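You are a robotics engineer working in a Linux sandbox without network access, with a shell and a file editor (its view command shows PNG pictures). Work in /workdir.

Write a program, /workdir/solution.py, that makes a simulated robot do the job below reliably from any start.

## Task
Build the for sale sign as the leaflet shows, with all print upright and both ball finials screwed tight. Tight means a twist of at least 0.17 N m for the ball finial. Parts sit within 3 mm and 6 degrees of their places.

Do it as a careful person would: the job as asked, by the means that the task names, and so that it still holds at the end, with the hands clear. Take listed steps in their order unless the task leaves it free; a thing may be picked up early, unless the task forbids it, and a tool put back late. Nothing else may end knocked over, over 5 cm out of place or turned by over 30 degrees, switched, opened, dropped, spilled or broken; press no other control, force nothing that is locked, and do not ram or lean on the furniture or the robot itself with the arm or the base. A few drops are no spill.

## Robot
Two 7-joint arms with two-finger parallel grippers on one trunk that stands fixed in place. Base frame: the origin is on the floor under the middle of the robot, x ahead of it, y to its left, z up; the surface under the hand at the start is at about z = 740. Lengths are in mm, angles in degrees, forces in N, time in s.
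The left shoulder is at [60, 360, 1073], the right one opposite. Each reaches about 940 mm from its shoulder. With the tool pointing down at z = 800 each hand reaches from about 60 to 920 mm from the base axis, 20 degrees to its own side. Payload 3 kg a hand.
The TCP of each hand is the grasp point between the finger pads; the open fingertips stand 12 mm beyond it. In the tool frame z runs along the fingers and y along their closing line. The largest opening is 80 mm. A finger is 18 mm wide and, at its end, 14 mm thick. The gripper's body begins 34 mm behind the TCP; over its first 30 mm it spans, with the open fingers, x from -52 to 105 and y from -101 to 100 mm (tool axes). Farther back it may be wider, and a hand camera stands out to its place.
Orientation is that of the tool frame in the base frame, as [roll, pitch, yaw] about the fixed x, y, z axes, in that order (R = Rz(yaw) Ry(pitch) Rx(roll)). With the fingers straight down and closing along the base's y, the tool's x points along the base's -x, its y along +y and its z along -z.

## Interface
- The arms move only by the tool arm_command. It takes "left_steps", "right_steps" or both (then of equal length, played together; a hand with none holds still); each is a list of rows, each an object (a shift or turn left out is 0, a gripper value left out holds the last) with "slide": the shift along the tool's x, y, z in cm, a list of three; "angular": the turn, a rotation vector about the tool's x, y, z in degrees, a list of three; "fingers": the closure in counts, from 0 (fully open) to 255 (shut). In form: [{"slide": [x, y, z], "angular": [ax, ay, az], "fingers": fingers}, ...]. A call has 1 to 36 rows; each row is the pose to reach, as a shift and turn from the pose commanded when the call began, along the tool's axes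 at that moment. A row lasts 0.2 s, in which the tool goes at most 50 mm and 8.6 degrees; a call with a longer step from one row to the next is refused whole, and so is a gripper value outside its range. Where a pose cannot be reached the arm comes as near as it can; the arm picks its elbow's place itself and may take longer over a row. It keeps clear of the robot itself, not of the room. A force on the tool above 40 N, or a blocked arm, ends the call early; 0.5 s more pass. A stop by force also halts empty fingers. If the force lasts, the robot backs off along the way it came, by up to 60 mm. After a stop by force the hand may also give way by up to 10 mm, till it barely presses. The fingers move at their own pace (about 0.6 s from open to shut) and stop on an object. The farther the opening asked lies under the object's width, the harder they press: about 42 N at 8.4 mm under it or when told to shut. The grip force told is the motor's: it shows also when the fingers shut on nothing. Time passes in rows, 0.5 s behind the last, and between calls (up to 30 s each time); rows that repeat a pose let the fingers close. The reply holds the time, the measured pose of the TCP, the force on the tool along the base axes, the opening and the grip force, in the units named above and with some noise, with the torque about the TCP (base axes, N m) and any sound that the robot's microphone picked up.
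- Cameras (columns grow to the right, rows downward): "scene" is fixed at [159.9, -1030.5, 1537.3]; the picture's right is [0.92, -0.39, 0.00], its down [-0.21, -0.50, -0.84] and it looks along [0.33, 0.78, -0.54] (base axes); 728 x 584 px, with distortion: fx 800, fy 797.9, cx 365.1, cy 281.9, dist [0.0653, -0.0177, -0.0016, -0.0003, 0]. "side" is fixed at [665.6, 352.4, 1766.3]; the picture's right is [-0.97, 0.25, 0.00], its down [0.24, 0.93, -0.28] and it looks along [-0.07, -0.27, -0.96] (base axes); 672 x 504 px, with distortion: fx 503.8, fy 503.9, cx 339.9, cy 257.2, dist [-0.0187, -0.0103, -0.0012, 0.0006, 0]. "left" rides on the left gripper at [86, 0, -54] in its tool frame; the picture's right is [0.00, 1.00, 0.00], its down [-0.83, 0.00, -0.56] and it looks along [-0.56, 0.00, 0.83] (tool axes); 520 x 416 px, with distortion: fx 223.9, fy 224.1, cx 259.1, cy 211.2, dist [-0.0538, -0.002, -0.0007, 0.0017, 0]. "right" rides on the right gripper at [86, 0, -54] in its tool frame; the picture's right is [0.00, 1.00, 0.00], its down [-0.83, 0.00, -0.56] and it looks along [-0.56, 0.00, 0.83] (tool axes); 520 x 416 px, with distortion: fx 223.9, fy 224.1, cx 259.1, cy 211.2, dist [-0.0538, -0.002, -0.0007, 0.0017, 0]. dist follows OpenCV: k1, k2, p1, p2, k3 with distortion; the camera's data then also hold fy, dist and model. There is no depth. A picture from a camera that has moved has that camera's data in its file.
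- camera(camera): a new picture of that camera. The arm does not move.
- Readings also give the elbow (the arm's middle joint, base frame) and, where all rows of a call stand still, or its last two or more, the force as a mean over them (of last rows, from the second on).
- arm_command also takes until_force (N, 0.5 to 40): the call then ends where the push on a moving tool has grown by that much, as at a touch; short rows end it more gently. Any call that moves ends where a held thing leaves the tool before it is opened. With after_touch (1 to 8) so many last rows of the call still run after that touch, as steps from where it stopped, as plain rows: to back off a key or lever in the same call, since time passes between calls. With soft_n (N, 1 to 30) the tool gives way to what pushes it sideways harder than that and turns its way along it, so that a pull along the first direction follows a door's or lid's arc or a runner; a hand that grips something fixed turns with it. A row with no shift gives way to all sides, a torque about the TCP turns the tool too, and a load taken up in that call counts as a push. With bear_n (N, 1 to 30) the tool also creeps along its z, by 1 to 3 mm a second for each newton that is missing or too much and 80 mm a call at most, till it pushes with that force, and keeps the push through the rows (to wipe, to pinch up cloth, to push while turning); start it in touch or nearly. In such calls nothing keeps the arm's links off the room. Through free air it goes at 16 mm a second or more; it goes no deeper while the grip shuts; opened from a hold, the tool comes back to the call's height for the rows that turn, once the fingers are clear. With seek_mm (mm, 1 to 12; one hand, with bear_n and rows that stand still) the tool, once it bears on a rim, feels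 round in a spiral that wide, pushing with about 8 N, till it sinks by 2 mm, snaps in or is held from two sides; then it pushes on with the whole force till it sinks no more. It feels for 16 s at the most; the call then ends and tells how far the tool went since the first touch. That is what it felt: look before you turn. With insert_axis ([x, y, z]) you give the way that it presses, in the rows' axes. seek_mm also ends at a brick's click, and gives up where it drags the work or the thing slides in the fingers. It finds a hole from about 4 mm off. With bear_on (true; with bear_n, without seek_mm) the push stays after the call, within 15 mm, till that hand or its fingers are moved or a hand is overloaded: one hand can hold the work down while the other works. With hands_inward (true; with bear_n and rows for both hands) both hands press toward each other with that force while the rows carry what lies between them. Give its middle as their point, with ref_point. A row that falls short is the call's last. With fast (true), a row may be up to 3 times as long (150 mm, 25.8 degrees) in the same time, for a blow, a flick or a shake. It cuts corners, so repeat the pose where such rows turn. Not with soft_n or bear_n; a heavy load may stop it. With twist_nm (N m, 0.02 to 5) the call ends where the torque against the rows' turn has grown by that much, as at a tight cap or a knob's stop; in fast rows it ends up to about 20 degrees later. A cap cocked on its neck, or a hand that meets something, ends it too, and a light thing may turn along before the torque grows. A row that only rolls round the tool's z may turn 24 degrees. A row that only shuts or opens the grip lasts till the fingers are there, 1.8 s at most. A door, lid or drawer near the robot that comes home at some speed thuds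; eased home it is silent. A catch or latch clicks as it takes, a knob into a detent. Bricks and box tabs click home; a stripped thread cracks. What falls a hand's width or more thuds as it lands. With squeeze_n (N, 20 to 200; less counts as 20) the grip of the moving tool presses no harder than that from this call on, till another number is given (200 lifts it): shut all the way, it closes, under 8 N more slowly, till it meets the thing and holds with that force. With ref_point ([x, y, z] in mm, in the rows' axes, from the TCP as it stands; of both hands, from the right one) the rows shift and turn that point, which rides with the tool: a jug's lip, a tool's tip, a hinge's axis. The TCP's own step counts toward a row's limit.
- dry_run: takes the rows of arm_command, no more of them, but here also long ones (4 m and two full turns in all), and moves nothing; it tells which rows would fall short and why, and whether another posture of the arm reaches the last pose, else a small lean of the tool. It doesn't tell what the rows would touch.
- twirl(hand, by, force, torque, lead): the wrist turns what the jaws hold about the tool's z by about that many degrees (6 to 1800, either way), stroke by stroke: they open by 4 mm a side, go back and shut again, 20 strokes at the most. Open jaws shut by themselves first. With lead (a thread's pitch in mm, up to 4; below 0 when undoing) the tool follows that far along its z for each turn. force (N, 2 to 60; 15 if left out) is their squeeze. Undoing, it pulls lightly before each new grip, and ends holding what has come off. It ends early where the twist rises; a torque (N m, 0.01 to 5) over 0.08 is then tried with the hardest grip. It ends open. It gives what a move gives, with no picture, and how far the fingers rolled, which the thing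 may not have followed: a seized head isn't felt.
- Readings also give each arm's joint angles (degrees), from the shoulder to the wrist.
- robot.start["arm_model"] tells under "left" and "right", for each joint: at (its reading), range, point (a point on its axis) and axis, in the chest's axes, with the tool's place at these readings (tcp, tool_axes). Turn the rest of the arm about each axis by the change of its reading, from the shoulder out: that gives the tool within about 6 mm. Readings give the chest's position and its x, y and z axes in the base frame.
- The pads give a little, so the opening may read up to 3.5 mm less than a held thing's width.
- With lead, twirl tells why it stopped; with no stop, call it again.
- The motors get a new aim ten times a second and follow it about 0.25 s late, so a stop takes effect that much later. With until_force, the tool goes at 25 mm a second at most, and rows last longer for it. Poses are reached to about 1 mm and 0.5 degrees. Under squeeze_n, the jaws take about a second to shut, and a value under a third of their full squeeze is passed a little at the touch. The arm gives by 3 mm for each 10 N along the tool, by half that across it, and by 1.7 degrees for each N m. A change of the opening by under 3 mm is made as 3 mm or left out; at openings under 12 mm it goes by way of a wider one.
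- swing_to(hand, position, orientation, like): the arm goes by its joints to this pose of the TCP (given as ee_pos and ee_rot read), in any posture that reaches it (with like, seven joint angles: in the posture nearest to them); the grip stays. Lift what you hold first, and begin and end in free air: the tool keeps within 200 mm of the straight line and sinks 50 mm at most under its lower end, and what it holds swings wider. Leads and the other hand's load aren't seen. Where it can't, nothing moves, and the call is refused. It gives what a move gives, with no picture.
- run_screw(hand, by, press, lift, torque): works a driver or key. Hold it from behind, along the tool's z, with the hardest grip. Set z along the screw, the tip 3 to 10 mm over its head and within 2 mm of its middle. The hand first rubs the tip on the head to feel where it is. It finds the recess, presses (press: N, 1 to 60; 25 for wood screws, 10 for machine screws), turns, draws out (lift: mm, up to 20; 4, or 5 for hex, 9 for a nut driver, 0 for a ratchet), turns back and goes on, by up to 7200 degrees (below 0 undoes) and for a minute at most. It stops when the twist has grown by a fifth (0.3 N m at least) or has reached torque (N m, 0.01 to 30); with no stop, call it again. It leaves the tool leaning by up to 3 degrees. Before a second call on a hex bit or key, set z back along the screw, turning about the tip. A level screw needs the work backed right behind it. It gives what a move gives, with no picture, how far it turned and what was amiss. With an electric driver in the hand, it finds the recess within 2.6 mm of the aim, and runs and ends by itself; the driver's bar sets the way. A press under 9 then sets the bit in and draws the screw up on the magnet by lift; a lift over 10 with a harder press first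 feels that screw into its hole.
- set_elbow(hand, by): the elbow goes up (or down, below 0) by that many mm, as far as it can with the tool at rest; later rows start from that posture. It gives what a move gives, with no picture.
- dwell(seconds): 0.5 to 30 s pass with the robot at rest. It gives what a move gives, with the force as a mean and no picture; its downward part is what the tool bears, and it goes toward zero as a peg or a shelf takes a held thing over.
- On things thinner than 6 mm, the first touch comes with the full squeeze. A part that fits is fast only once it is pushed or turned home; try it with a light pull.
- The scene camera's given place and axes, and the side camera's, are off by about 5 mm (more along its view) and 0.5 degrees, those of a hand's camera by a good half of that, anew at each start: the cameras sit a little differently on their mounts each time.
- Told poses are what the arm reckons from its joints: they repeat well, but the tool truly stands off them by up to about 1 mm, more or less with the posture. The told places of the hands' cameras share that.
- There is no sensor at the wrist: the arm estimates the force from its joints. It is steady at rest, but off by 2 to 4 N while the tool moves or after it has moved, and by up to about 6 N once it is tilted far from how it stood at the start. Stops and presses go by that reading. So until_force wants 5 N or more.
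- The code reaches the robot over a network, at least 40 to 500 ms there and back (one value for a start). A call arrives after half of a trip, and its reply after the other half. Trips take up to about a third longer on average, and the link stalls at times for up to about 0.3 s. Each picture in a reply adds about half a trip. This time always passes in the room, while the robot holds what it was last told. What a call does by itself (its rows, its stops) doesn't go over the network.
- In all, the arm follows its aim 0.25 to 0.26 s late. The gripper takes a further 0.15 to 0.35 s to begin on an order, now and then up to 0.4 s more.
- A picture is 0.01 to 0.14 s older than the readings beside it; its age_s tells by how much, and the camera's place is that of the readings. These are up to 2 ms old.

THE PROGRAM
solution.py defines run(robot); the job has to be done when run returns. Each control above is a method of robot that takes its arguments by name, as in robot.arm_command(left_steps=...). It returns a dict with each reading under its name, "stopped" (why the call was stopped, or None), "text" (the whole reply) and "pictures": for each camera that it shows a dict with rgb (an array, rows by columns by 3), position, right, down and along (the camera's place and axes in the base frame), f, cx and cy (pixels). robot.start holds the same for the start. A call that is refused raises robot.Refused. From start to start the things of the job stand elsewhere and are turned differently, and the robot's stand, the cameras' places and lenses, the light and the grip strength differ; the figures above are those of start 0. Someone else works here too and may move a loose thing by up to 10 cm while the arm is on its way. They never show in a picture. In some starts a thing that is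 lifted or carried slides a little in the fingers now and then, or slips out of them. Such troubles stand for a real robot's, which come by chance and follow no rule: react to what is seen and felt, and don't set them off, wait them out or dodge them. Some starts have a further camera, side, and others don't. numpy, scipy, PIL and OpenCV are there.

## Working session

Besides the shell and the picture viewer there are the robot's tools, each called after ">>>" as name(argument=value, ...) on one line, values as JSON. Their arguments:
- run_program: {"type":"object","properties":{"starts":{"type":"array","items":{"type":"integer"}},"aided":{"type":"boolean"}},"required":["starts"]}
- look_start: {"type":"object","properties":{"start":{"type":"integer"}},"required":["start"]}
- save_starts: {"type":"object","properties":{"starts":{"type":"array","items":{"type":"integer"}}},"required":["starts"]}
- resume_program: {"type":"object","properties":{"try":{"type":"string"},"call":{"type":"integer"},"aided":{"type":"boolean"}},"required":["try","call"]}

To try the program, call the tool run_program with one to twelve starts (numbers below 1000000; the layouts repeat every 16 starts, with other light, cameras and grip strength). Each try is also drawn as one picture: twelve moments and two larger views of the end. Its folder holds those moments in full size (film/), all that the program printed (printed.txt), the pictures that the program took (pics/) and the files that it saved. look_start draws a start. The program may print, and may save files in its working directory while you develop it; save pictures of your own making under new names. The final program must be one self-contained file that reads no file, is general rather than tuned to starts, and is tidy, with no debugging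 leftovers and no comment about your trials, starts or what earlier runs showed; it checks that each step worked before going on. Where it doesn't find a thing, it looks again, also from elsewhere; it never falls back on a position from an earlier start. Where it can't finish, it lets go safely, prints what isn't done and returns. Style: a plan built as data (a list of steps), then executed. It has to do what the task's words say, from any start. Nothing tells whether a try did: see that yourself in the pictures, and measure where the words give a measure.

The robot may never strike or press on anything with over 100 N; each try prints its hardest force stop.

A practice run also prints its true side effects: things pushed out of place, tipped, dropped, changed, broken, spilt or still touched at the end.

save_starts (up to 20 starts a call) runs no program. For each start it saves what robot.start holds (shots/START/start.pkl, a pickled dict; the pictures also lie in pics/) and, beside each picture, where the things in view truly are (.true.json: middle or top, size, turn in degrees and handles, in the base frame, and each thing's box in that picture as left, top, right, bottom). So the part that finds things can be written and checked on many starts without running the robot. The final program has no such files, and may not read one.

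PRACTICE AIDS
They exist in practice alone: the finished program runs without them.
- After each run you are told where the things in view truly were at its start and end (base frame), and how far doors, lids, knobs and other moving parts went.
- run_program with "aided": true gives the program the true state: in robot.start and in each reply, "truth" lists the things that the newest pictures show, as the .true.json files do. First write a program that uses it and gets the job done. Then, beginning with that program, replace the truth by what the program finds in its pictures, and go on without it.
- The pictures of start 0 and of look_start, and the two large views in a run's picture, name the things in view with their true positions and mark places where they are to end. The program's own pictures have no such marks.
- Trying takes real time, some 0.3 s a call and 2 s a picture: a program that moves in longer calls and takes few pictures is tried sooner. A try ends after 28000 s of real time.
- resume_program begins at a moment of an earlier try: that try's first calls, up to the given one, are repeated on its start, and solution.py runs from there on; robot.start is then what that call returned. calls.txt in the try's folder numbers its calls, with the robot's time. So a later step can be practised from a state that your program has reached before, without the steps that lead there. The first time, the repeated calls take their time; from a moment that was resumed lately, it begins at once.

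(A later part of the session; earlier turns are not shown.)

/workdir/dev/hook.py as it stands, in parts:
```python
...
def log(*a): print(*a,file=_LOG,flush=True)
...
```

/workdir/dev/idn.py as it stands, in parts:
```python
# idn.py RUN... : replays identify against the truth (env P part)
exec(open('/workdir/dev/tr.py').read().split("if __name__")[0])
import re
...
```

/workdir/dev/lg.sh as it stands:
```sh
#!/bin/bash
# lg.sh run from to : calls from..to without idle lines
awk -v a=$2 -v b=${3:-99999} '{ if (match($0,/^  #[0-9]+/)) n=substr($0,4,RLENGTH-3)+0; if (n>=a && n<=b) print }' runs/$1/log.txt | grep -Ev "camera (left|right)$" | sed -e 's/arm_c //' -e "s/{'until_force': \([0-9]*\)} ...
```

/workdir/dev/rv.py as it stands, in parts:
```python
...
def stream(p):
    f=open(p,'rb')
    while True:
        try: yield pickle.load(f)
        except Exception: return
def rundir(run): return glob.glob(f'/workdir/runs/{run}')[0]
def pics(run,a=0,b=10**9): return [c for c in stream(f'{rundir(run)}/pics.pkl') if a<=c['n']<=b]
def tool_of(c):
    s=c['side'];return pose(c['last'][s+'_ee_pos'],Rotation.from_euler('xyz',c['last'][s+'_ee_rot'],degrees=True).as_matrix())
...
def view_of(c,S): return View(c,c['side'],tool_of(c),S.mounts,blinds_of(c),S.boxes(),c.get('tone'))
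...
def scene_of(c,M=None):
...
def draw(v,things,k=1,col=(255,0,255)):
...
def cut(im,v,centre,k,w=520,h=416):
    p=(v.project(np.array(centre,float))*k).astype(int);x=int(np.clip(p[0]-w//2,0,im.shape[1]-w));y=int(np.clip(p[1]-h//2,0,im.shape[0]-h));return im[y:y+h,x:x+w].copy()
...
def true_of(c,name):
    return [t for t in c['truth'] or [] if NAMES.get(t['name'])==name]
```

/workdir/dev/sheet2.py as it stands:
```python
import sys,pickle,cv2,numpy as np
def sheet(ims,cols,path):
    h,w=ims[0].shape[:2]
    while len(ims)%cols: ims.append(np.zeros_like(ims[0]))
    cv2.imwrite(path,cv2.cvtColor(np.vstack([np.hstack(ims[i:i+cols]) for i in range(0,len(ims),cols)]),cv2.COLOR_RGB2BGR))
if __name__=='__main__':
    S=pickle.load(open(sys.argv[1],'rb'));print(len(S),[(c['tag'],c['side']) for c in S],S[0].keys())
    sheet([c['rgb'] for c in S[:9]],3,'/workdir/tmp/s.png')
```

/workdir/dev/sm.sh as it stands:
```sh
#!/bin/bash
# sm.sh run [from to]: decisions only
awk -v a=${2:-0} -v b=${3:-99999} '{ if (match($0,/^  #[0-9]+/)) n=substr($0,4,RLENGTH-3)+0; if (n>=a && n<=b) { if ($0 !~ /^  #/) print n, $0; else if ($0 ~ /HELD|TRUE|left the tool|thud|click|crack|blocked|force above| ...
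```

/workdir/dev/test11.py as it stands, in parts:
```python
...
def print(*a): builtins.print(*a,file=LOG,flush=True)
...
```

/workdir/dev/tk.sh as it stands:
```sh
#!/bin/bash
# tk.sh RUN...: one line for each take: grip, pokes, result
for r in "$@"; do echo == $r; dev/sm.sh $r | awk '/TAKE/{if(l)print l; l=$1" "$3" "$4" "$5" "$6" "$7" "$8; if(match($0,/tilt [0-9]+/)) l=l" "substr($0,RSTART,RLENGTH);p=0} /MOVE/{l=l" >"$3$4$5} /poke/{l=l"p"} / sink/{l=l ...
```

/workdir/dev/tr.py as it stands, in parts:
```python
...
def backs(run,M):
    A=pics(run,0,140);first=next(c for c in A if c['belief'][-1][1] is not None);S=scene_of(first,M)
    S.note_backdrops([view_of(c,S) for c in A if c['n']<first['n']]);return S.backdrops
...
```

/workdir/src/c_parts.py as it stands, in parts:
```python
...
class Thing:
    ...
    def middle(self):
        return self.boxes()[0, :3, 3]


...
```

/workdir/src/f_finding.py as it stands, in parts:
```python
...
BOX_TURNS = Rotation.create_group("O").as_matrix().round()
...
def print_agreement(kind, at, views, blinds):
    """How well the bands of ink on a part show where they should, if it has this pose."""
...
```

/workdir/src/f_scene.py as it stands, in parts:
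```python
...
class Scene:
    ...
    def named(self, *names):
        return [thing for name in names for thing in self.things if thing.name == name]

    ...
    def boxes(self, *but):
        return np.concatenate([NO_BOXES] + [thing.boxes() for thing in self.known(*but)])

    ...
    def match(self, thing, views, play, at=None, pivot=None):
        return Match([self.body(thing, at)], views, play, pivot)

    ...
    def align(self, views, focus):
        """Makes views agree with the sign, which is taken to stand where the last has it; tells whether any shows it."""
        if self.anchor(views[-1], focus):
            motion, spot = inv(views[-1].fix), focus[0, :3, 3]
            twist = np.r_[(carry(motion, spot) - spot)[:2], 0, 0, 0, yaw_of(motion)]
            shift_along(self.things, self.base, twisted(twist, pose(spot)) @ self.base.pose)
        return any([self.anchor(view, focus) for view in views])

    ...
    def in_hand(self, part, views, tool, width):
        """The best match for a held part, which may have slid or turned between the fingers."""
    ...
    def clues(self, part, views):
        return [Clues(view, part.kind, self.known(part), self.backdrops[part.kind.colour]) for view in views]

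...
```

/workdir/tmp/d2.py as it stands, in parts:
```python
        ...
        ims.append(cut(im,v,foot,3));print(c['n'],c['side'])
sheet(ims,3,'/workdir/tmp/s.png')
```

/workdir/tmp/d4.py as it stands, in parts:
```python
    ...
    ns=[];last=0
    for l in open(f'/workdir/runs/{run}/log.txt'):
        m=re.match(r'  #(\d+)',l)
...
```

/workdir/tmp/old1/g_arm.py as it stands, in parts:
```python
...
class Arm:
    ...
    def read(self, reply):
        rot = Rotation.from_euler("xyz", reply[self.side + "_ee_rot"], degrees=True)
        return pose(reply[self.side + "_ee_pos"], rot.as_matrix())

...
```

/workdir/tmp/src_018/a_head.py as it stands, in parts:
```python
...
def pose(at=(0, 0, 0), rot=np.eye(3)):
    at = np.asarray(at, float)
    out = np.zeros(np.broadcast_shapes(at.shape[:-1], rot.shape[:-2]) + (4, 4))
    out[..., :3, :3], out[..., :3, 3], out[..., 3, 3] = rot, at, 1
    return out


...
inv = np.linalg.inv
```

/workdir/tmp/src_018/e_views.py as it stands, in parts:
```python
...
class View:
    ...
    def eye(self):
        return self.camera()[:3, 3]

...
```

```bash
cd /workdir && sed -n '/^class Clues/,$p' src/f_finding.py; cat dev/tr.py | head -30
```

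```text
class Clues:
    """What one view says for and against a lost part's being at some points. Its colour's `backdrop` says nothing."""

    def __init__(self, view, kind, known, backdrop):
        def enlarged(values):
            return cv2.resize(np.float32(values), view.free.shape[::-1], interpolation=cv2.INTER_NEAREST)
        self.view, rays = view, view.rays(3)
        owners = [thing for thing in known for _ in thing.kind.boxes]
        depths = crossings(view.eye(), rays, np.concatenate([TABLE_TOP[None]] + [thing.boxes() for thing in known]))
        depth, nearest = depths.min(-1).clip(0, 9999), depths.argmin(-1)
        cells = np.float32(((view.eye() + rays * depth[..., None])[..., :2] - WIDE_AREA[0]) / CELL)
        explained = enlarged((nearest == 0) * cv2.remap(backdrop, cells[..., 1], cells[..., 0], cv2.INTER_NEAREST, borderValue=1))
        vivid = kind.colour not in ("white", "grey", "navy")
        for index, thing in enumerate(owners, 1):
            plain = thing.name in ("base", "rack", "stand") or vivid and thing.name in ("post", "rail", "panel")
            cover = cv2.dilate(enlarged(nearest == index), np.ones((5, 5)))
            explained = np.maximum(explained, cover * (view.colour(thing.kind.colour) if plain else 1))
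        gap = 15 if kind.colour in PRINTED else 5
        tint = cv2.morphologyEx(cv2.blur(view.colour(kind.colour), (2, 2)), cv2.MORPH_CLOSE, np.ones((gap, gap)))
        self.gain = np.float32((tint * (1 - explained) - (1 - tint)) * view.free)
        self.depth = enlarged(depth) * view.free

    def at(self, points):
        """How much speaks for each point, from -1 to 1, and whether it is in sight."""
        pixels, far = self.view.project(points), np.linalg.norm(points - self.view.eye(), axis=-1)
        shown = far < self.view.sample(self.depth, pixels, cv2.INTER_NEAREST) + 4
        return shown * self.view.sample(self.gain, pixels), shown

    def weight(self, points):
        return np.minimum(350 / np.linalg.norm(points - self.view.eye(), axis=-1), 1.6) ** 2


def likely_spots(clues, kind, supports, count=4):
    """The points at which most speaks for a lost part, on the table or on some supporting boxes."""
    total, weight = 0.0, 0.3
    for clue in clues:
        (gain, shown), counts = clue.at(HUNTING_GROUND), clue.weight(HUNTING_GROUND)
        total, weight = total + counts * gain.clip(-0.4), weight + counts * shown
    spread = np.clip(np.sort(kind.size)[1] / 14, 1, 3)
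    heat = ndimage.gaussian_filter((total / weight).clip(0) ** 2, (spread, spread, 0))
    warm = heat > 0.003
    heat[warm] *= distances(HUNTING_GROUND[warm], supports).min(-1) < kind.size.max() / 2
    for _ in range(count):
        spot = HUNTING_GROUND.reshape(-1, 3)[heat.argmax()]
        if heat.max() > 0.003:
            yield spot
        heat[np.linalg.norm((HUNTING_GROUND - spot)[..., :2], axis=-1) < 25 + kind.size.max() / 2] = 0


@functools.lru_cache(None)
def skin(kind):
    """Points all over a kind's box, from its middle, and the patches that they stand for as vectors along the normal."""
    points, patches = [], []
    for k, sense in itertools.product(range(3), (-1, 1)):
        cuts = np.clip(kind.size // 7, 1, 10).astype(int)
        lines = [[sense / 2] if i == k else (np.arange(cuts[i]) + 0.5) / cuts[i] - 0.5 for i in range(3)]
        face = np.array(list(itertools.product(*lines))) * kind.size
        points.append(face * (0.8, 0.8, 1) if kind.round else face)
        patches.append(np.tile(sense * np.eye(3)[k] * np.prod(kind.size) / kind.size[k] / len(face), (len(face), 1)))
    return np.vstack(points), np.vstack(patches)


def swarm(clues, kind, spot, guesses=()):
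    """The pose near a spot at which a part covers most of its colour, found by trial and refinement; and how well."""
    chance, (points, patches) = np.random.default_rng(0), skin(kind)
    clues = sorted(clues, key=lambda clue: -clue.weight(spot) * clue.at(spot + 10 * CORNERS)[1].sum())[:7]

    def merits(rots, places):
        merit, most = 0.0, 1e-3
        for clue in clues:
            sights = unit(clue.view.eye() - places)
            area = np.maximum(np.einsum("nij,ni->nj", rots, sights) @ patches.T, 0)
            if kind.shiny:
                mirrored = 2 * area * (rots[:, 2] @ patches.T) / (patches ** 2).sum(1) - sights[:, 2:]
                area *= np.where(mirrored > 0, 1, 0.1)
            n, k = np.nonzero(area)
            gain = clue.at(np.einsum("nij,nj->ni", rots[n], points[k]) + places[n])[0]
            merit += clue.weight(spot) * np.bincount(n, area[n, k] * gain, len(rots))
            most += clue.weight(spot) * area.sum(1)
        return merit, merit / most
    rests = turn("z", chance.uniform(0, 360, 1600)) @ BOX_TURNS[chance.integers(24, size=1600)]
    rots = np.concatenate([rests, Rotation.random(1200, random_state=0).as_matrix()])
    places = spot + chance.normal(0, 4 + kind.size.max() / 10, (len(rots), 3)) * (1, 1, 0.4)
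    for guess in guesses:
        rots, places = np.r_[rots, [guess[:3, :3]] * 5], np.r_[places, [(guess @ kind.centre)[:3, 3]] * 5]
    for stride in 0.78 ** np.arange(14):
        places = spot + (places - spot).clip(-15 - kind.size.max() / 2, 15 + kind.size.max() / 2)
        places[:, 2] = np.maximum(places[:, 2], TABLE + abs(rots[:, 2]) @ kind.size / 2 - 1)
        merit, share = merits(rots, places)
        best = np.argsort(-merit)[:int(10 + 70 * stride)]
        found = pose(places[best[0]], rots[best[0]]) @ inv(kind.centre), share[best[0]]
        parents = np.resize(best, 600)
        noise = stride * chance.uniform(0.2, 1, (600, 1)) * chance.normal(size=(600, 6)) * (np.arange(600) >= len(best))[:, None]
        places = places[parents] + 14 * noise[:, :3]
        rots = rots[parents] @ spun(noise[:, 3:] * np.minimum(1500 / (kind.size.sum() - kind.size), 40))
    return found


def print_agreement(kind, at, views, blinds):
    """How well the bands of ink on a part show where they should, if it has this pose."""
    total = 0.0
    for face, sense, view in itertools.product({ink.face for ink in kind.ink}, (1, -1), views):
        k = "xyz".index(face)
        across, along = {"x": (1, 2), "y": (0, 2), "z": (0, 1)}[face]
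        low, high = bounds(kind.boxes[0])
        lines = [[high[i] if sense > 0 else low[i]] if i == k else np.arange(low[i] + 1.5, high[i] - 1.4) for i in range(3)]
        own = np.stack(np.meshgrid(*lines), -1).reshape(-1, 3)
        points = carry(at, own)
        sight = view.eye() - points.mean(0)
        facing = sense * unit(sight) @ at[:3, k]
        shown = view.sees(view.project(points)) & ~hidden(view.eye(), points + 2 * sense * at[:3, k], blinds)
        if facing > 0.3 and shown.mean() > 0.3 and (face, sense) != ("z", -1):
            shade = sum(ink.shade * (abs(own[:, across]) < ink.length / 2) * (own[:, along] > ink.low) * (own[:, along] < ink.high)
                        for ink in kind.ink if ink.face == face)
            shade = 0.6 * (shade[shown] - shade[shown].mean())
            seen = view.sample(view.light, view.project(points[shown]))
            total += facing * (250 / np.linalg.norm(sight)) ** 2 * shade @ (seen - shade / 2) / len(own)
    return total


# tr.py RUN name:n ... : traces from the tour views before call n
exec(open('/workdir/dev/rv.py').read())
def backs(run,M):
    A=pics(run,0,140);first=next(c for c in A if c['belief'][-1][1] is not None);S=scene_of(first,M)
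    S.note_backdrops([view_of(c,S) for c in A if c['n']<first['n']]);return S.backdrops
if __name__=='__main__':
  run=sys.argv[1];M=calibrated(run)[0] if run<'017' else None;B=backs(run,M)
  for a in sys.argv[2:]:
    name,n=a.split(':');n=int(n);P=[c for c in pics(run,n-60,n) if tool_of(c)[2,3]>1075 and c['last'][c['side']+'_opening']>79][-12:];S=scene_of(P[-1],M);S.backdrops=B
    part=next((t for t in S.named(name) if t.pose is None),S.named(name)[0]);part.pose=None
    last=[p for c in pics(run,0,n) for t,(nm,p,*_) in zip(S.things,c['belief']) if t is part and p is not None][-1]
    V=[view_of(c,S) for c in P];t0=time.time();VERB[0]=1;S.traces(part,V,last)
    print('    TRUE',{(tuple(t['centre']),t['tilt']) for c in P for t in true_of(c,name)},round(time.time()-t0),'s')
```

```bash
cd /workdir && cat src/e_views.py
```

```text
# ---------------------------------------------------------------- pictures

PALM = box((-15, 13), (-104, 104), (-70, -34))
PAD_CORNER = (9.0, 48.75, -4.8)        # of an open finger, on the camera's side
TABLE_SPOTS = np.array(list(itertools.product(range(330, 900, 8), range(-560, 560, 8), [TABLE])))

# A colour is a range in each of four tones. These are logarithms, measured against the table top.
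Colour = namedtuple("Colour", "red blue light cool", defaults=[(-9, 9)] * 4)
COLOURS = {
    "foreign": Colour(red=(0.06, 9)),
    "wood": Colour(red=(0.05, 0.21), blue=(-0.3, -0.06), light=(-1.2, 9)),
    "black": Colour(red=(-0.28, -0.03), blue=(0.12, 0.4), light=(-9, -0.55)),
    "grey": Colour(red=(-0.22, 0.0), blue=(0.03, 0.38), light=(-1.2, 0.25), cool=(0.2, 9)),
    "white": Colour(red=(-0.22, 0.0), blue=(0.02, 0.38), light=(-0.5, 9), cool=(0.13, 9)),
    "navy": Colour(red=(-0.62, 0.02), blue=(0.36, 9), light=(-9, 0)),
    "red": Colour(red=(0.36, 9), blue=(-0.2, 0.3)),
    "green": Colour(red=(-9, -0.2), blue=(-0.4, 0.08)),
    "teal": Colour(red=(-9, -0.32), blue=(0.1, 0.5)),
    "yellow": Colour(red=(-0.05, 0.16), blue=(-9, -0.4)),
    "gold": Colour(red=(0.02, 0.26), blue=(-1.1, -0.33), light=(-1.4, 9)),
    "orange": Colour(red=(0.22, 0.55), blue=(-9, -0.22)),
}
PRINTED = ("navy", "red", "green", "teal", "yellow", "orange")     # gaps in these are letters and lines
SOFTNESS = Colour(0.05, 0.05, 0.2, 0.06)


def told_pose(picture):
    """The pose of the camera that a picture tells."""
    left, _, right = np.linalg.svd(np.array([picture[key] for key in ("right", "down", "along")]).T)
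    return pose(picture["position"], left @ right)


class View:
    """A picture that a hand took at the pose `tool`. `mounts` holds how each camera sits on its hand.

    The arms' own boxes, `blinds`, are left out. Colours are measured against the table top
    between the `known` things, or, where too little of it is seen, against `table_tone`.
    """

    def __init__(self, picture, side, tool, mounts, blinds, known=NO_BOXES, table_tone=None):
        self.side, self.tool, self.mounts, self.blinds, self.fix = side, tool, mounts, blinds, np.eye(4)
        self.focal = np.array([picture["f"], picture.get("fy", picture["f"])])
        self.centre = np.array([picture["cx"], picture["cy"]])
        self.lens = np.array(picture.get("dist", np.zeros(5)), float)
        self.rgb = cv2.GaussianBlur(picture["rgb"].astype(np.float32), (0, 0), 0.6)
        self.free = 1 - cv2.dilate(self.cover(blinds), np.ones((7, 7)))
        red, green, blue = np.moveaxis(np.log(self.rgb + 8), -1, 0)
        tones = np.dstack([red - green, blue - green, (red + green + blue) / 3, blue - red])
        spots = self.project(TABLE_SPOTS)
        spots = spots[self.sees(spots) & (self.sample(self.cover(known), spots) == 0)]
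        self.table_tone = np.median(self.sample(tones, spots), 0) if len(spots) > 150 or table_tone is None else table_tone
        self.tones = tones - self.table_tone
        self.light = np.ascontiguousarray(self.tones[..., 2])
        self.tones[..., 1] -= 0.2 * self.light.clip(0, 0.35)
        self.tones[..., 3] -= 0.25 * self.light.clip(-0.3, 0.35)
        self.maps = {}

    def camera(self):
        return self.fix @ self.tool @ self.mounts[self.side]

    def eye(self):
        return self.camera()[:3, 3]

    def rays(self, step):
        """The lines of sight of every step-th pixel."""
        rows, columns = np.mgrid[step // 2:self.rgb.shape[0]:step, step // 2:self.rgb.shape[1]:step]
        bent = (np.dstack([columns, rows]) - self.centre) / self.focal
        straight = cv2.undistortPoints(bent.reshape(-1, 1, 2), np.eye(3), self.lens).reshape(bent.shape)
        return unit(np.dstack([straight, np.ones(rows.shape)])) @ self.camera()[:3, :3].T

    def project(self, points):
        """Pixels of points, also well outside the picture."""
        local = (points - self.eye()) @ self.camera()[:3, :3]
        x, y = np.moveaxis(local[..., :2] / np.maximum(local[..., 2:], 1e-3), -1, 0)
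        k1, k2, p1, p2, k3 = self.lens
        r2 = np.minimum(x * x + y * y, 3.0)
        gain = 1 + r2 * (k1 + r2 * (k2 + r2 * k3))
        near = r2 < 3
        bent = np.stack([x * gain + near * (2 * p1 * x * y + p2 * (r2 + 2 * x * x)),
                         y * gain + near * (2 * p2 * x * y + p1 * (r2 + 2 * y * y))], -1)
        return np.clip(bent * self.focal + self.centre, -5000, 5000)

    def sample(self, image, pixels, smooth=cv2.INTER_LINEAR):
        """Values of an image at pixels; 0 outside of it."""
        rows = pixels.reshape(-1, 2).astype(np.float32)
        rows = np.pad(rows, ((0, -len(rows) % 512 or 512), (0, 0))).reshape(-1, 512, 2)
        values = cv2.remap(image, rows, None, smooth).reshape(-1, *image.shape[2:])
        return values[:pixels.size // 2].reshape(pixels.shape[:-1] + image.shape[2:])

    def sees(self, pixels):
        return self.sample(self.free, pixels, cv2.INTER_NEAREST) > 0

    def frames(self, pixels):
        return ((pixels > 4) & (pixels < np.array(self.rgb.shape[1::-1]) - 5)).all(-1)

    def colour(self, name):
        """How much each pixel is of a colour, from 0 to 1."""
        if name not in self.maps:
            low, high = np.array(COLOURS[name], np.float32).T
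            inside = np.minimum(self.tones - low, high - self.tones) / np.float32(SOFTNESS)
            tint = (inside.min(-1) / 2 + 0.5).clip(0, 1)
            self.maps[name] = cv2.morphologyEx(tint, cv2.MORPH_CLOSE, np.ones((5, 5))) if name in PRINTED else tint
        return self.maps[name]

    def cover(self, boxes):
        """The pixels that boxes take up."""
        mask = np.zeros(self.rgb.shape[:2], np.uint8)
        for one in boxes:
            corners = carry(one, CORNERS)
            points = corners[:, None] + np.linspace(0, 0.5, 5)[:, None, None, None] * (corners - corners[:, None])
            points = points[(points - self.eye()) @ self.camera()[:3, 2] > 5]
            if len(points):
                cv2.fillConvexPoly(mask, cv2.convexHull(self.project(points).round().astype(np.int32)), 1)
        return mask


def mount_error(views):
    """By how much a camera sits off its mount, told by where it sees the rims of the open fingers' black pads."""
    along = np.linspace(2.5, 13, 8)[:, None]
    rim = np.vstack([along * (0, 0, 1), along * (-1, 0, 0)]) + PAD_CORNER
    finger, pad = (np.vstack([rim + (0, off, 0), (rim + (0, off, 0)) * (1, -1, 1)]) for off in (0.7, -0.7))
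    grid = np.array(list(itertools.product(np.linspace(-1, 1, 15), repeat=3))) * (7, 7, 12)
    grid, best = grid @ views[0].mounts[views[0].side][:3, :3].T, np.zeros(3)
    for span in (1, 0.25, 0.06):
        shifts, score = best + span * grid, 0.0
        for view in views:
            light, dark = (view.sample(view.rgb.mean(-1), view.project(carry(view.tool, points - shifts[:, None])))
                           for points in (finger, pad))
            score += ((light - dark) / (light + dark + 20)).sum(1)
        best = shifts[score.argmax()]
    return best
```

```bash
cd /workdir && cat > tmp/d5.py <<'E'
exec(open('/workdir/dev/tr.py').read().split("if __name__")[0])
run='049_start137';B=backs(run,None);n=351
P=[c for c in pics(run,n-60,n) if tool_of(c)[2,3]>1075 and c['last'][c['side']+'_opening']>79][-12:];S=scene_of(P[-1]);S.backdrops=B
part=S.named('panel')[0];print({(tuple(t['centre']),t['tilt'],t['yaw']) for c in P for t in true_of(c,'panel')})
V=[view_of(c,S) for c in P];C=S.clues(part,V);ims=[];spot=np.array([668,188,790.])
for v,c in sorted(zip(V,C),key=lambda p:np.linalg.norm(p[0].eye()-spot))[:6]:
    a=cut(draw(v,[],2),v,spot,2,340,270);g=cv2.resize(np.dstack([(c.gain*127+128).astype(np.uint8)]*3),None,fx=2,fy=2);ims+= [a,cut(g,v,spot,2,340,270)]
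sheet(ims,4,'/workdir/tmp/s.png')
E
python3 tmp/d5.py
```

```text
{((668.0, 188.0, 792.0), 7, -93.0)}
```

View /workdir/tmp/s.png

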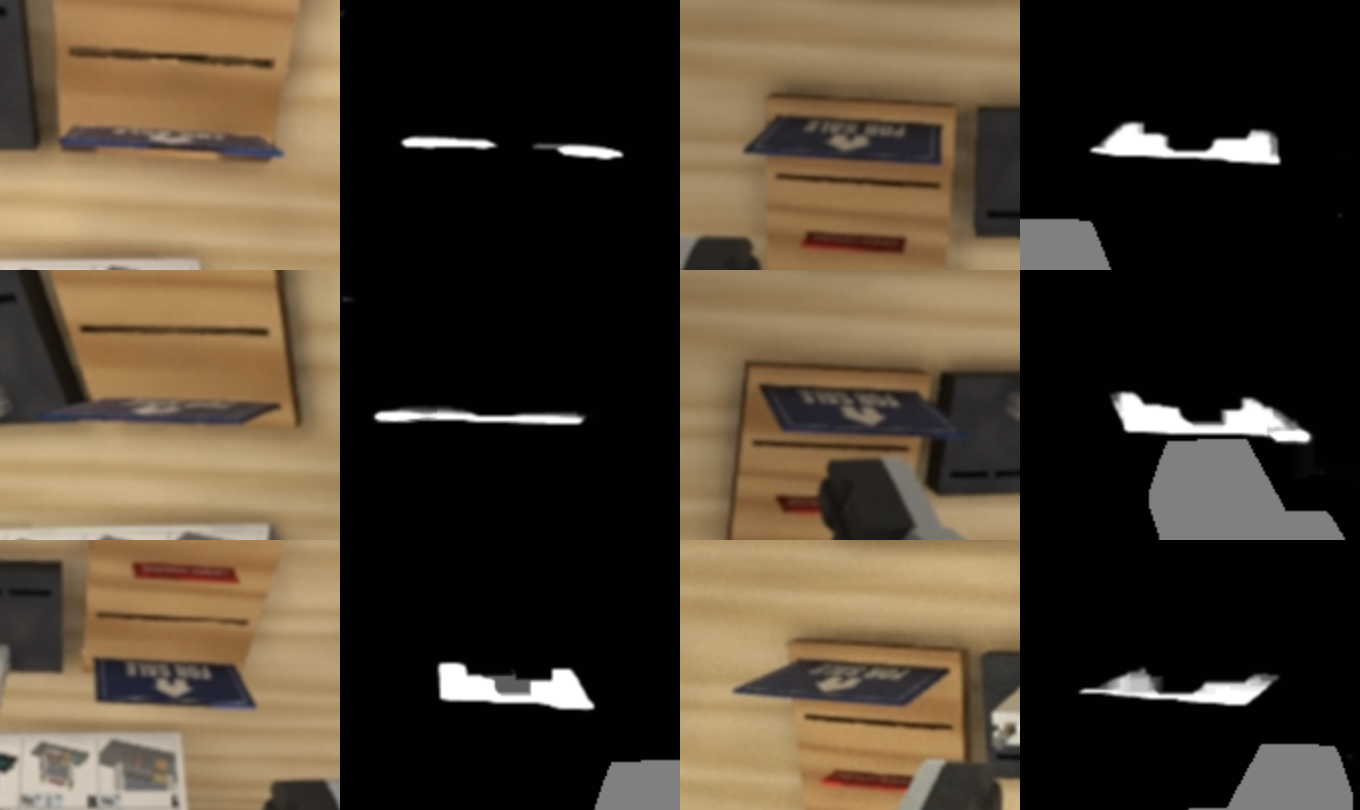

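```bash
cd /workdir && n=$(dev/sm.sh 049_start136 | grep -m1 DRAG | cut -d' ' -f1); echo $n; dev/lg.sh 049_start136 $((n-1)) $((n+10)) | cut -c1-260; X='anchor|follow|AWK' W=200 dev/sm.sh 049_start136 $((n+10)) $((n+75)) ; n=$(dev/sm.sh 049_start133 | grep -m1 DRAG | cut -d' ' -f1);  dev/lg.sh 049_start133 $((n-1)) $((n+8)) | cut -c1-260; X='anchor|follow|AWK' W=200 dev/sm.sh 049_start133 $((n+8)) $((n+30))
```

```text
202
 #201 502s l n3 [760, 86, 1122.8] F [0, -0, -1.8] o 79.9 
 #202 506s swing l n0 [329, 600, 1099.9] F [0, -0, -0.6] o 79.9 
 seated post [-0.3 -0.2 1. ] 0.4 s 0.41 0.86 near 0.57 0.57
DRAG post right 4 [ 916.6 -378.9 752. ] [-17.3 10. 0. ] 0 tilt 20
 #203 514s r n8 [718, -38, 1099.9] F [0, 0, -0.4] o 37.7 
 #204 519s swing r n0 [861, -377, 1099.6] F [1, 0, -0.6] o 37.7 
 #205 520s r n4 [867, -377, 958.5] F [0, 0, 0.3] o 0.0 g25 {'f': 0} 
 #206 528s r n5 [867, -377, 784.2] F [0, 0, 0.0] o 0.0 g24 u14 
 #207 530s r n14 [868, -377, 779.2] F [0, 1, 0.7] o 0.0 g25 {'until_force': 5.5} @7: TOUCH
 #208 532s r n4 [867, -377, 808.4] F [0, 0, 0.6] o 0.0 g25 
 #209 534s r n8 [861, -376, 1099.6] F [1, 0, 0.0] o 0.0 g25 
 #210 535s r n1 [861, -377, 1099.5] F [0, 0, 0.3] o 79.9 {'f': 80} 
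 #211 537s swing r n0 [859, -381, 1100.2] F [0, -0, -0.9] o 79.9 
 #212 540s r n9 [860, -380, 880.2] F [1, -0, 0.3] o 79.9 
221 identify post 0.84 [((0.83), (0.81)), ((0.83), (0.81)), ((0.78), (0.68)), ((0.78), (0.68))]
221 print [-13, -13, -13, -13, -13, -8, -8, -8, -8]
221 DRAG post right 4 [917.3 -378.8 752. ] [-17.3 10. 0. ] 0 tilt 20
241 identify post 0.79 [((0.73), (0.69)), ((0.6), (0.4)), ((0.73), (0.65)), ((0.73), (0.67))]
241 print [-1, -1, -1, -1, -1, 14, 14, 14, 14]
241 TROUBLE no arm has a way to bring the post
270 traces post [(([905.3, -376.8, 752.7]), 0.77), (([905.1, -376.8, 752.7]), 0.77), (([905.9, -376.6, 752.4]), 0.73), (([247.7, -648.1, 836.7]), 0.0), (([245.4, -557.5, 799.2]), 0.0)]
 #538 1195s l n8 [567, -82, 911.8] F [-0, 0, 1.4] o 80.0 
 identify rail 0.97 [(np.float64(0.89), np.float64(0.76)), (np.float64(0.77), np.float64(0.64)), (np.float64(0.76), np.float64(0.7)), (np.float64(0.76), np.float64(0.7))]
 print [0, -9, -9, 0, 0]
AWKWARD ['rail']
DRAG rail left 0 [ 544.5 -121.7 752.2] [-20. 34.6 -5.2] 0 tilt 0
 #540 1225s l n6 [567, -82, 1099.5] F [0, 0, 1.4] o 80.0 
 #541 1230s swing l n0 [545, -122, 1098.9] F [-0, 0, 1.7] o 80.0 
 #542 1231s l n4 [544, -122, 960.7] F [0, 0, 2.1] o 0.0 g27 {'f': 0} 
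 #543 1240s l n5 [544, -121, 784.6] F [0, 0, 2.9] o 0.0 g27 u14 
 #544 1243s l n14 [545, -122, 766.1] F [-0, 1, 2.3] o 0.0 g28 {'until_force': 5.5} 
 #545 1244s l n4 [545, -121, 795.4] F [-0, 0, 1.0] o 0.0 g28 
 #546 1248s l n9 [544, -122, 1100.0] F [0, -0, 0.7] o 0.0 g27 
 #547 1249s l n1 [544, -121, 1100.7] F [0, -0, 1.2] o 80.0 {'f': 80} 
 #550 camera left TRUE rail [1.5 0.7 -5.2] dtilt 37 dyaw 0 TRUE holder [-4.7 -5.3 0. ] dtilt 0 dyaw 1
558 identify rail 0.98 [((0.88), (0.53)), ((0.84), (0.71)), ((0.9), (0.77)), ((0.9), (0.77))]
558 print [0, -12, -12, 0, 0]
558 TAKE rail left 32 w 26.0 [0. 0. -2.] z [0. 0. 1.] tilt 0
 #562 camera left TRUE rail [0.5 -0.5 0. ] dtilt 0 dyaw 0
565 sighted [0. 0.1] -0.1 s 0.98 0.97 bar 0.8
```

```bash
cd /workdir && G='holder|pack' dev/tk.sh 049_start133 | cut -c1-400; n=$(dev/sm.sh 049_start133 | grep "TAKE holder" | tail -1 | cut -d' ' -f1); X='anchor|follow|AWK|HELD' W=200 dev/sm.sh 049_start133 $((n-45)) $((n+130)) | sed 's/(np.float64//g'
```

```text
== 049_start133
1065 holder left 11 w 24.0 [48.5 tilt 30 !1071
1111 holder left 8 w 24.0 [-48.5 tilt 30 >seat330 !1127
1167 holder right 36 w 34.0 [0. tilt 22 >hand3157 >seat245p s0.2 ok?
1223 pack right 32 w 15.0 [0. tilt 0 >table320
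1264 pack left 7 w 15.0 [39.5 tilt 45 >seat345pppppppppppppppp !1394 >seat1247pppppppppppppppp !1545 >seat2349pppppppppppppppp !16
2079 pack right 40 w 51.0 [34.5 tilt 22 >hand3250 >seat345pppppppppppppppp !2229 >seat1246pppppppppppppppp !2381 >seat2247pppppppp
1124 MOVE ('seat', 3, 30, None)
1124 INJECT holder
 #1125 2864s l n6 [683.5, -72.4, 1100.2] F [1.4, 1.2, 1.7] o 27.8 {'f': 28} heard: thud, thud
1127 TROUBLE the part has slipped out of the left hand
1155 traces holder [(([498.1, 56. , 751.7]), 0.85), (([498.5, 56. , 751.3]), 0.74), (([255.3, 517.6, 790.6]), 0.03), (([655.4, -118.6, 1132.9]), -0.0), (([386.7, 544.2, 787.4]), -0.12)]
1167 identify holder 0.59 [((0.53), (0.43)), ((0.28), (0.17)), ((0.52), (0.44)), ((0.28), (0.18)), ((0.53), (0.4)), ((0.25), (0.19)), ((0.53), (0.4)), ((0.25), (0.19))]
1167 print [1, 0, 0, 1, 1]
1167 TAKE holder right 36 w 34.0 [0. -7. 17.] z [-0.4 0.9 0. ] tilt 22
1174 sighted [0. 0.2] 0.2 s 0.56 0.55 bar 0.39
1180 MOVE ('hand', 31, 57, (([-39.5, 0. , 29. ]), ([0.7, 0. , -0.7]), (24.0)))
1181 lookout 2.5 [11.9 -150.3 110.6]
1185 gauge [-0.7 -0.2 0.3] [-0.1 0.2 0.5] s 0.44 0.93 0.56
1194 MOVE ('seat', 2, 45, None)
1195 REFUSED swing_to it found no way there; nothing moved
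1196 REFUSED swing_to it found no way there; nothing moved
1200 lookout 7.3 [211.8 -126.6 72.5]
1205 gauge [-0.1 0.1 1.7] [0.2 0.2 0.1] s 0.29 0.95 0.47
1208 gauge [0.3 -0. -0.3] [-0. -0.1 0. ] s 0.29 0.96 0.46
1214 gauge [0.4 -0. -0.3] [-0.1 -0.4 -0. ] s 0.25 0.94 0.42
1214 poke [0. 0.] 0.0 foot [-0.1 0.1 -4.7] -4.4
1215 sink left 0.2 height 0.0
 #1218 camera right TRUE holder [0.3 0.6 0. ] dtilt 180 dyaw 0
1221 seated holder [0.1 0.4 0.1] 0.3 s 0.3 0.95 near 0.47 0.47
1223 TAKE pack right 32 w 15.0 [0. 0. 25.5] z [0. 0. -1.] tilt 0
1229 sighted [0. 0.4] 0.3 s 0.95 0.94 bar 0.66
1235 MOVE ('table', 32, 0, None)
1238 lookout 10.4 [-137.8 -236.1 -81.6]
1243 gauge [-0.3 0.2 -0.1] [-0. -0.3 0.1] s 0.85 0.98 0.91
1262 identify pack 0.47 [((0.69), (0.63)), ((0.69), (0.64)), ((0.69), (0.62)), ((0.69), (0.63))]
1262 print [4, -9, -9, 4, 4]
1264 TAKE pack left 7 w 15.0 [39.5 0. 46. ] z [-0.7 0. -0.7] tilt 45
1270 sighted [-0. -0.2] 0.3 s 0.92 0.9 bar 0.63
1276 MOVE ('seat', 3, 45, None)
1276 REFUSED swing_to it found no way there; nothing moved
1277 REFUSED swing_to it found no way there; nothing moved
1281 lookout 6.8 [146.6 -109.4 105.5]
1285 gauge [-0.9 0.1 -0.1] [-0.2 -0.4 -0.3] s 0.85 1.0 0.89
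1288 gauge [-0. 0.2 -0. ] [0. -0.3 -0.1] s 0.85 1.0 0.87
1294 gauge [-0.1 0.1 0.1] [0.2 -0. 0. ] s 0.94 0.91 0.85
1294 poke [0. 0.] 0.0 foot [0.4 0.1 -0.8] -0.6
```

```bash
cd /workdir && cat > tmp/d6.py <<'E'
exec(open('/workdir/dev/rv.py').read())
ims=[]
def add(run,a,b,spot=None):
    for c in pics(run,a,b):
        S=scene_of(c);v=view_of(c,S);h=S.named('holder')[0];sp=spot if spot is not None else h.middle()
        im=cut(draw(v,[],3),v,sp,3,390,300);cv2.putText(im,f'{run[-3:]} #{c["n"]}',(4,14),0,.5,(255,255,255));ims.append(im)
add('049_start133',1156,1167,np.array([498,56,752.]));add('049_start133',1170,1174);add('049_start133',1184,1185);add('049_start133',1217,1221)
import re
for run in ('049_start128',):
    L=open(f'/workdir/runs/{run}/log.txt').read().split('\n');i=next(k for k,l in enumerate(L) if 'identify holder' in l);n=int(re.match(r'  #(\d+)',L[i-1])[1]);print(L[i+1]);c=pics(run,n,n+15)[1];add(run,n-11,n,scene_of(c).named('holder')[0].middle())
sheet(ims,4,'/workdir/tmp/s.png')
E
python3 tmp/d6.py
```

```text
   print [0, 34, 34, 0, 0]
```

View /workdir/tmp/s.png

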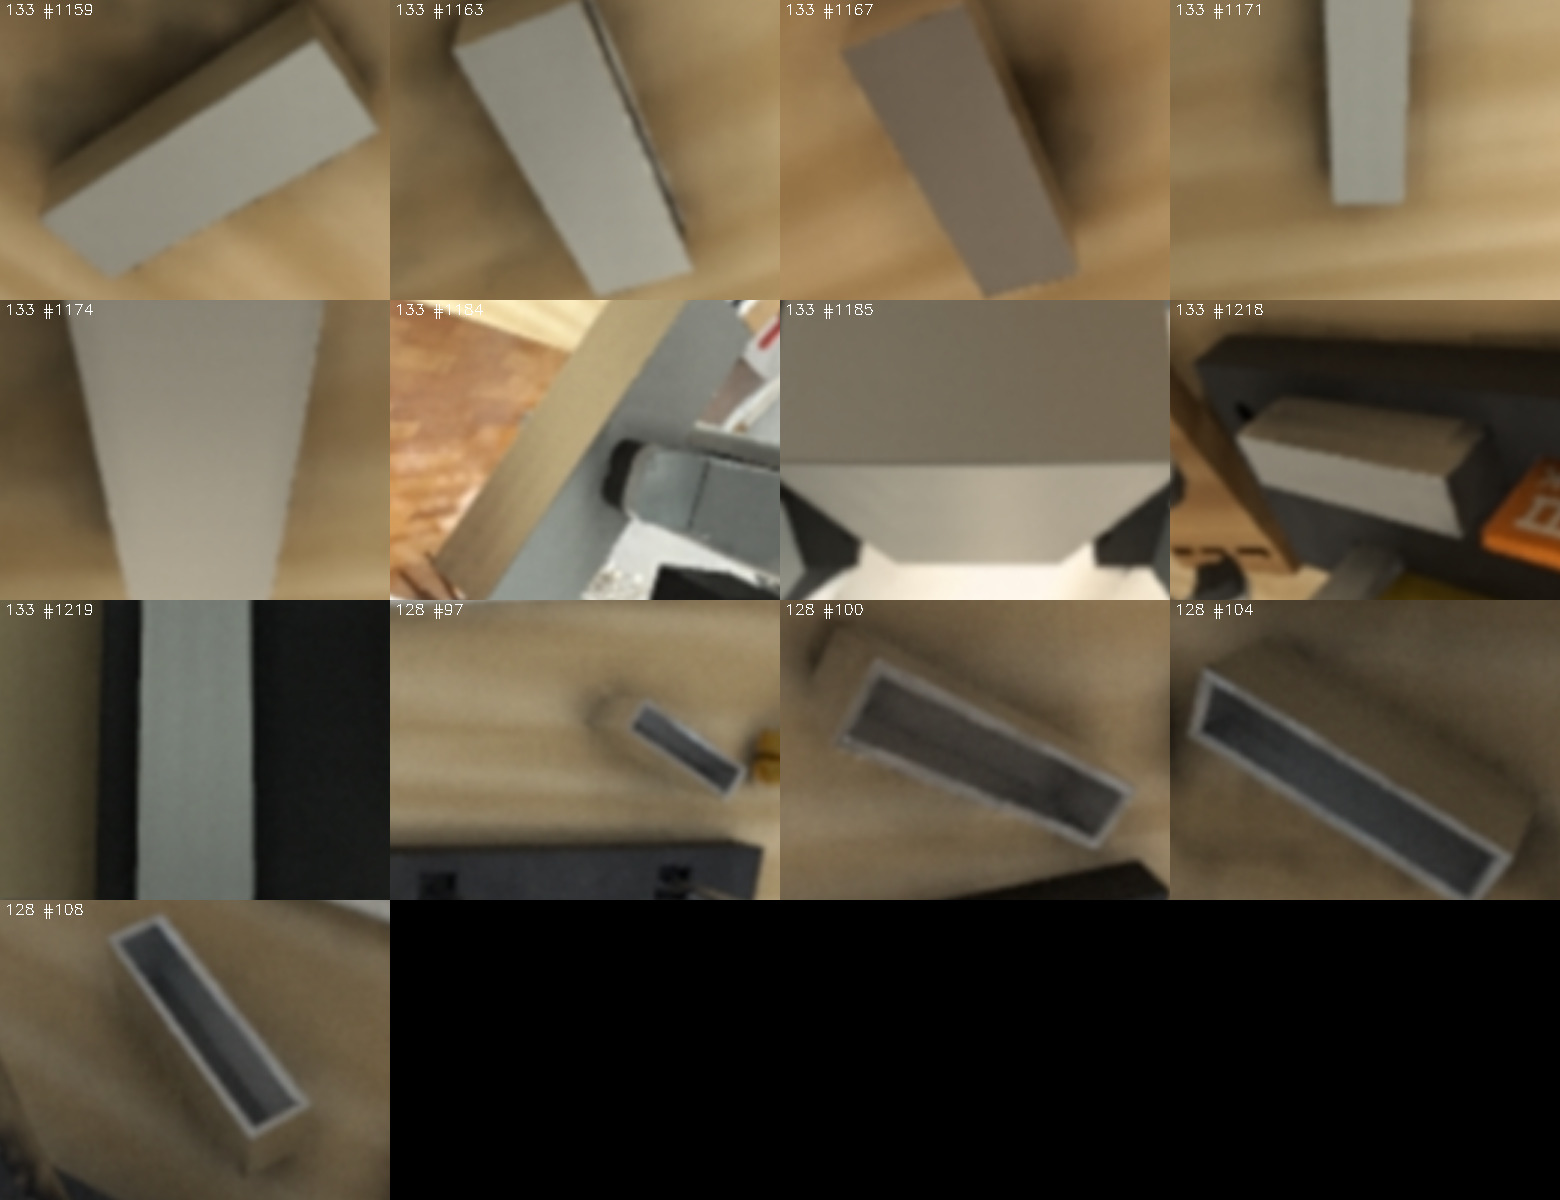

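```bash
cd /workdir && cat > tmp/d7.py <<'E'
exec(open('/workdir/dev/rv.py').read())
import re
from collections import defaultdict
R=defaultdict(list)
for run in sys.argv[1:]:
    ns=[];last=0;first=False
    for l in open(f'/workdir/runs/{run}/log.txt'):
        m=re.match(r'  #(\d+)',l)
        if m: last=int(m[1])
        if l.startswith('MOVE'): first=2;mv=l[7:8]
        if ' gauge ' in l and first: first-=1;ns.append((last,mv))
    N=[n for n,_ in ns];C={c['n']:c for c in stream(f'{rundir(run)}/pics.pkl') if c['n'] in N or c['n']+1 in N}
    for n,mv in ns[:90]:
        c=C[n];S=scene_of(c);part=S.held;kind=part.kind
        if not kind.ink: continue
        V=[view_of(C[k],S) for k in (n-1,n) if k in C]
        if mv=='s': S.align(V,part.boxes())
        at=S.in_hand(part,V,tool_of(c),c['last'][c['side']+'_opening']).pose
        spins=[s for s in BOX_TURNS if abs(abs(s)@kind.size-kind.size).max()<5 and (abs(s[0,0])<.5 if part.name=='post' else s[2,2]<.5)]
        a=print_agreement(kind,at,V,S.boxes(part));b=max(print_agreement(kind,at@kind.centre@pose(rot=s)@inv(kind.centre),V,S.boxes(part)) for s in spins)
        R[part.name+' '+mv].append(round((a-b)*1000))
for k in sorted(R): print(k,sorted(R[k]))
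E
(python3 tmp/d7.py 048_start106 048_start108 048_start109 048_start110 049_start128 049_start129 > tmp/o1.txt &) ; python3 tmp/d7.py 048_start114 048_start118 048_start123 049_start131 049_start133; sleep 15; cat tmp/o1.txt
```

```text
green tile s [0, 0, 1, 1, 1, 1, 2, 2, 3, 3]
holder h [-3]
holder s [-15, -15, 63, 64, 64, 65, 69, 70, 76, 77]
orange tile s [14, 18, 19, 26, 26, 29, 29, 29, 30, 31, 32, 33]
pack h [69, 317]
pack s [18, 20, 20, 21, 22, 22, 23, 24, 32, 32, 34, 34, 37, 37, 37, 37, 37, 38, 38, 39, 49, 54, 60, 70]
pack t [3, 6, 22]
panel s [11, 11, 12, 12, 16, 17, 25, 26, 30, 31, 31, 32]
plate s [6, 6, 6, 6, 8, 8, 11, 11, 12, 13]
post s [5, 6, 6, 6, 6, 6, 7, 8, 9, 9, 10, 10, 10, 11, 11, 12, 13, 14, 14, 15]
rail h [6, 11]
rail s [0, 0, 2, 3, 48, 49, 83, 85, 85, 86]
strip h [13, 14, 14, 14, 15, 15]
strip s [7, 7, 7, 8, 11, 11, 12, 12, 12, 13]
teal tile h [10]
teal tile s [0, 0, 1, 1, 5, 5, 5, 5, 6, 6]
```

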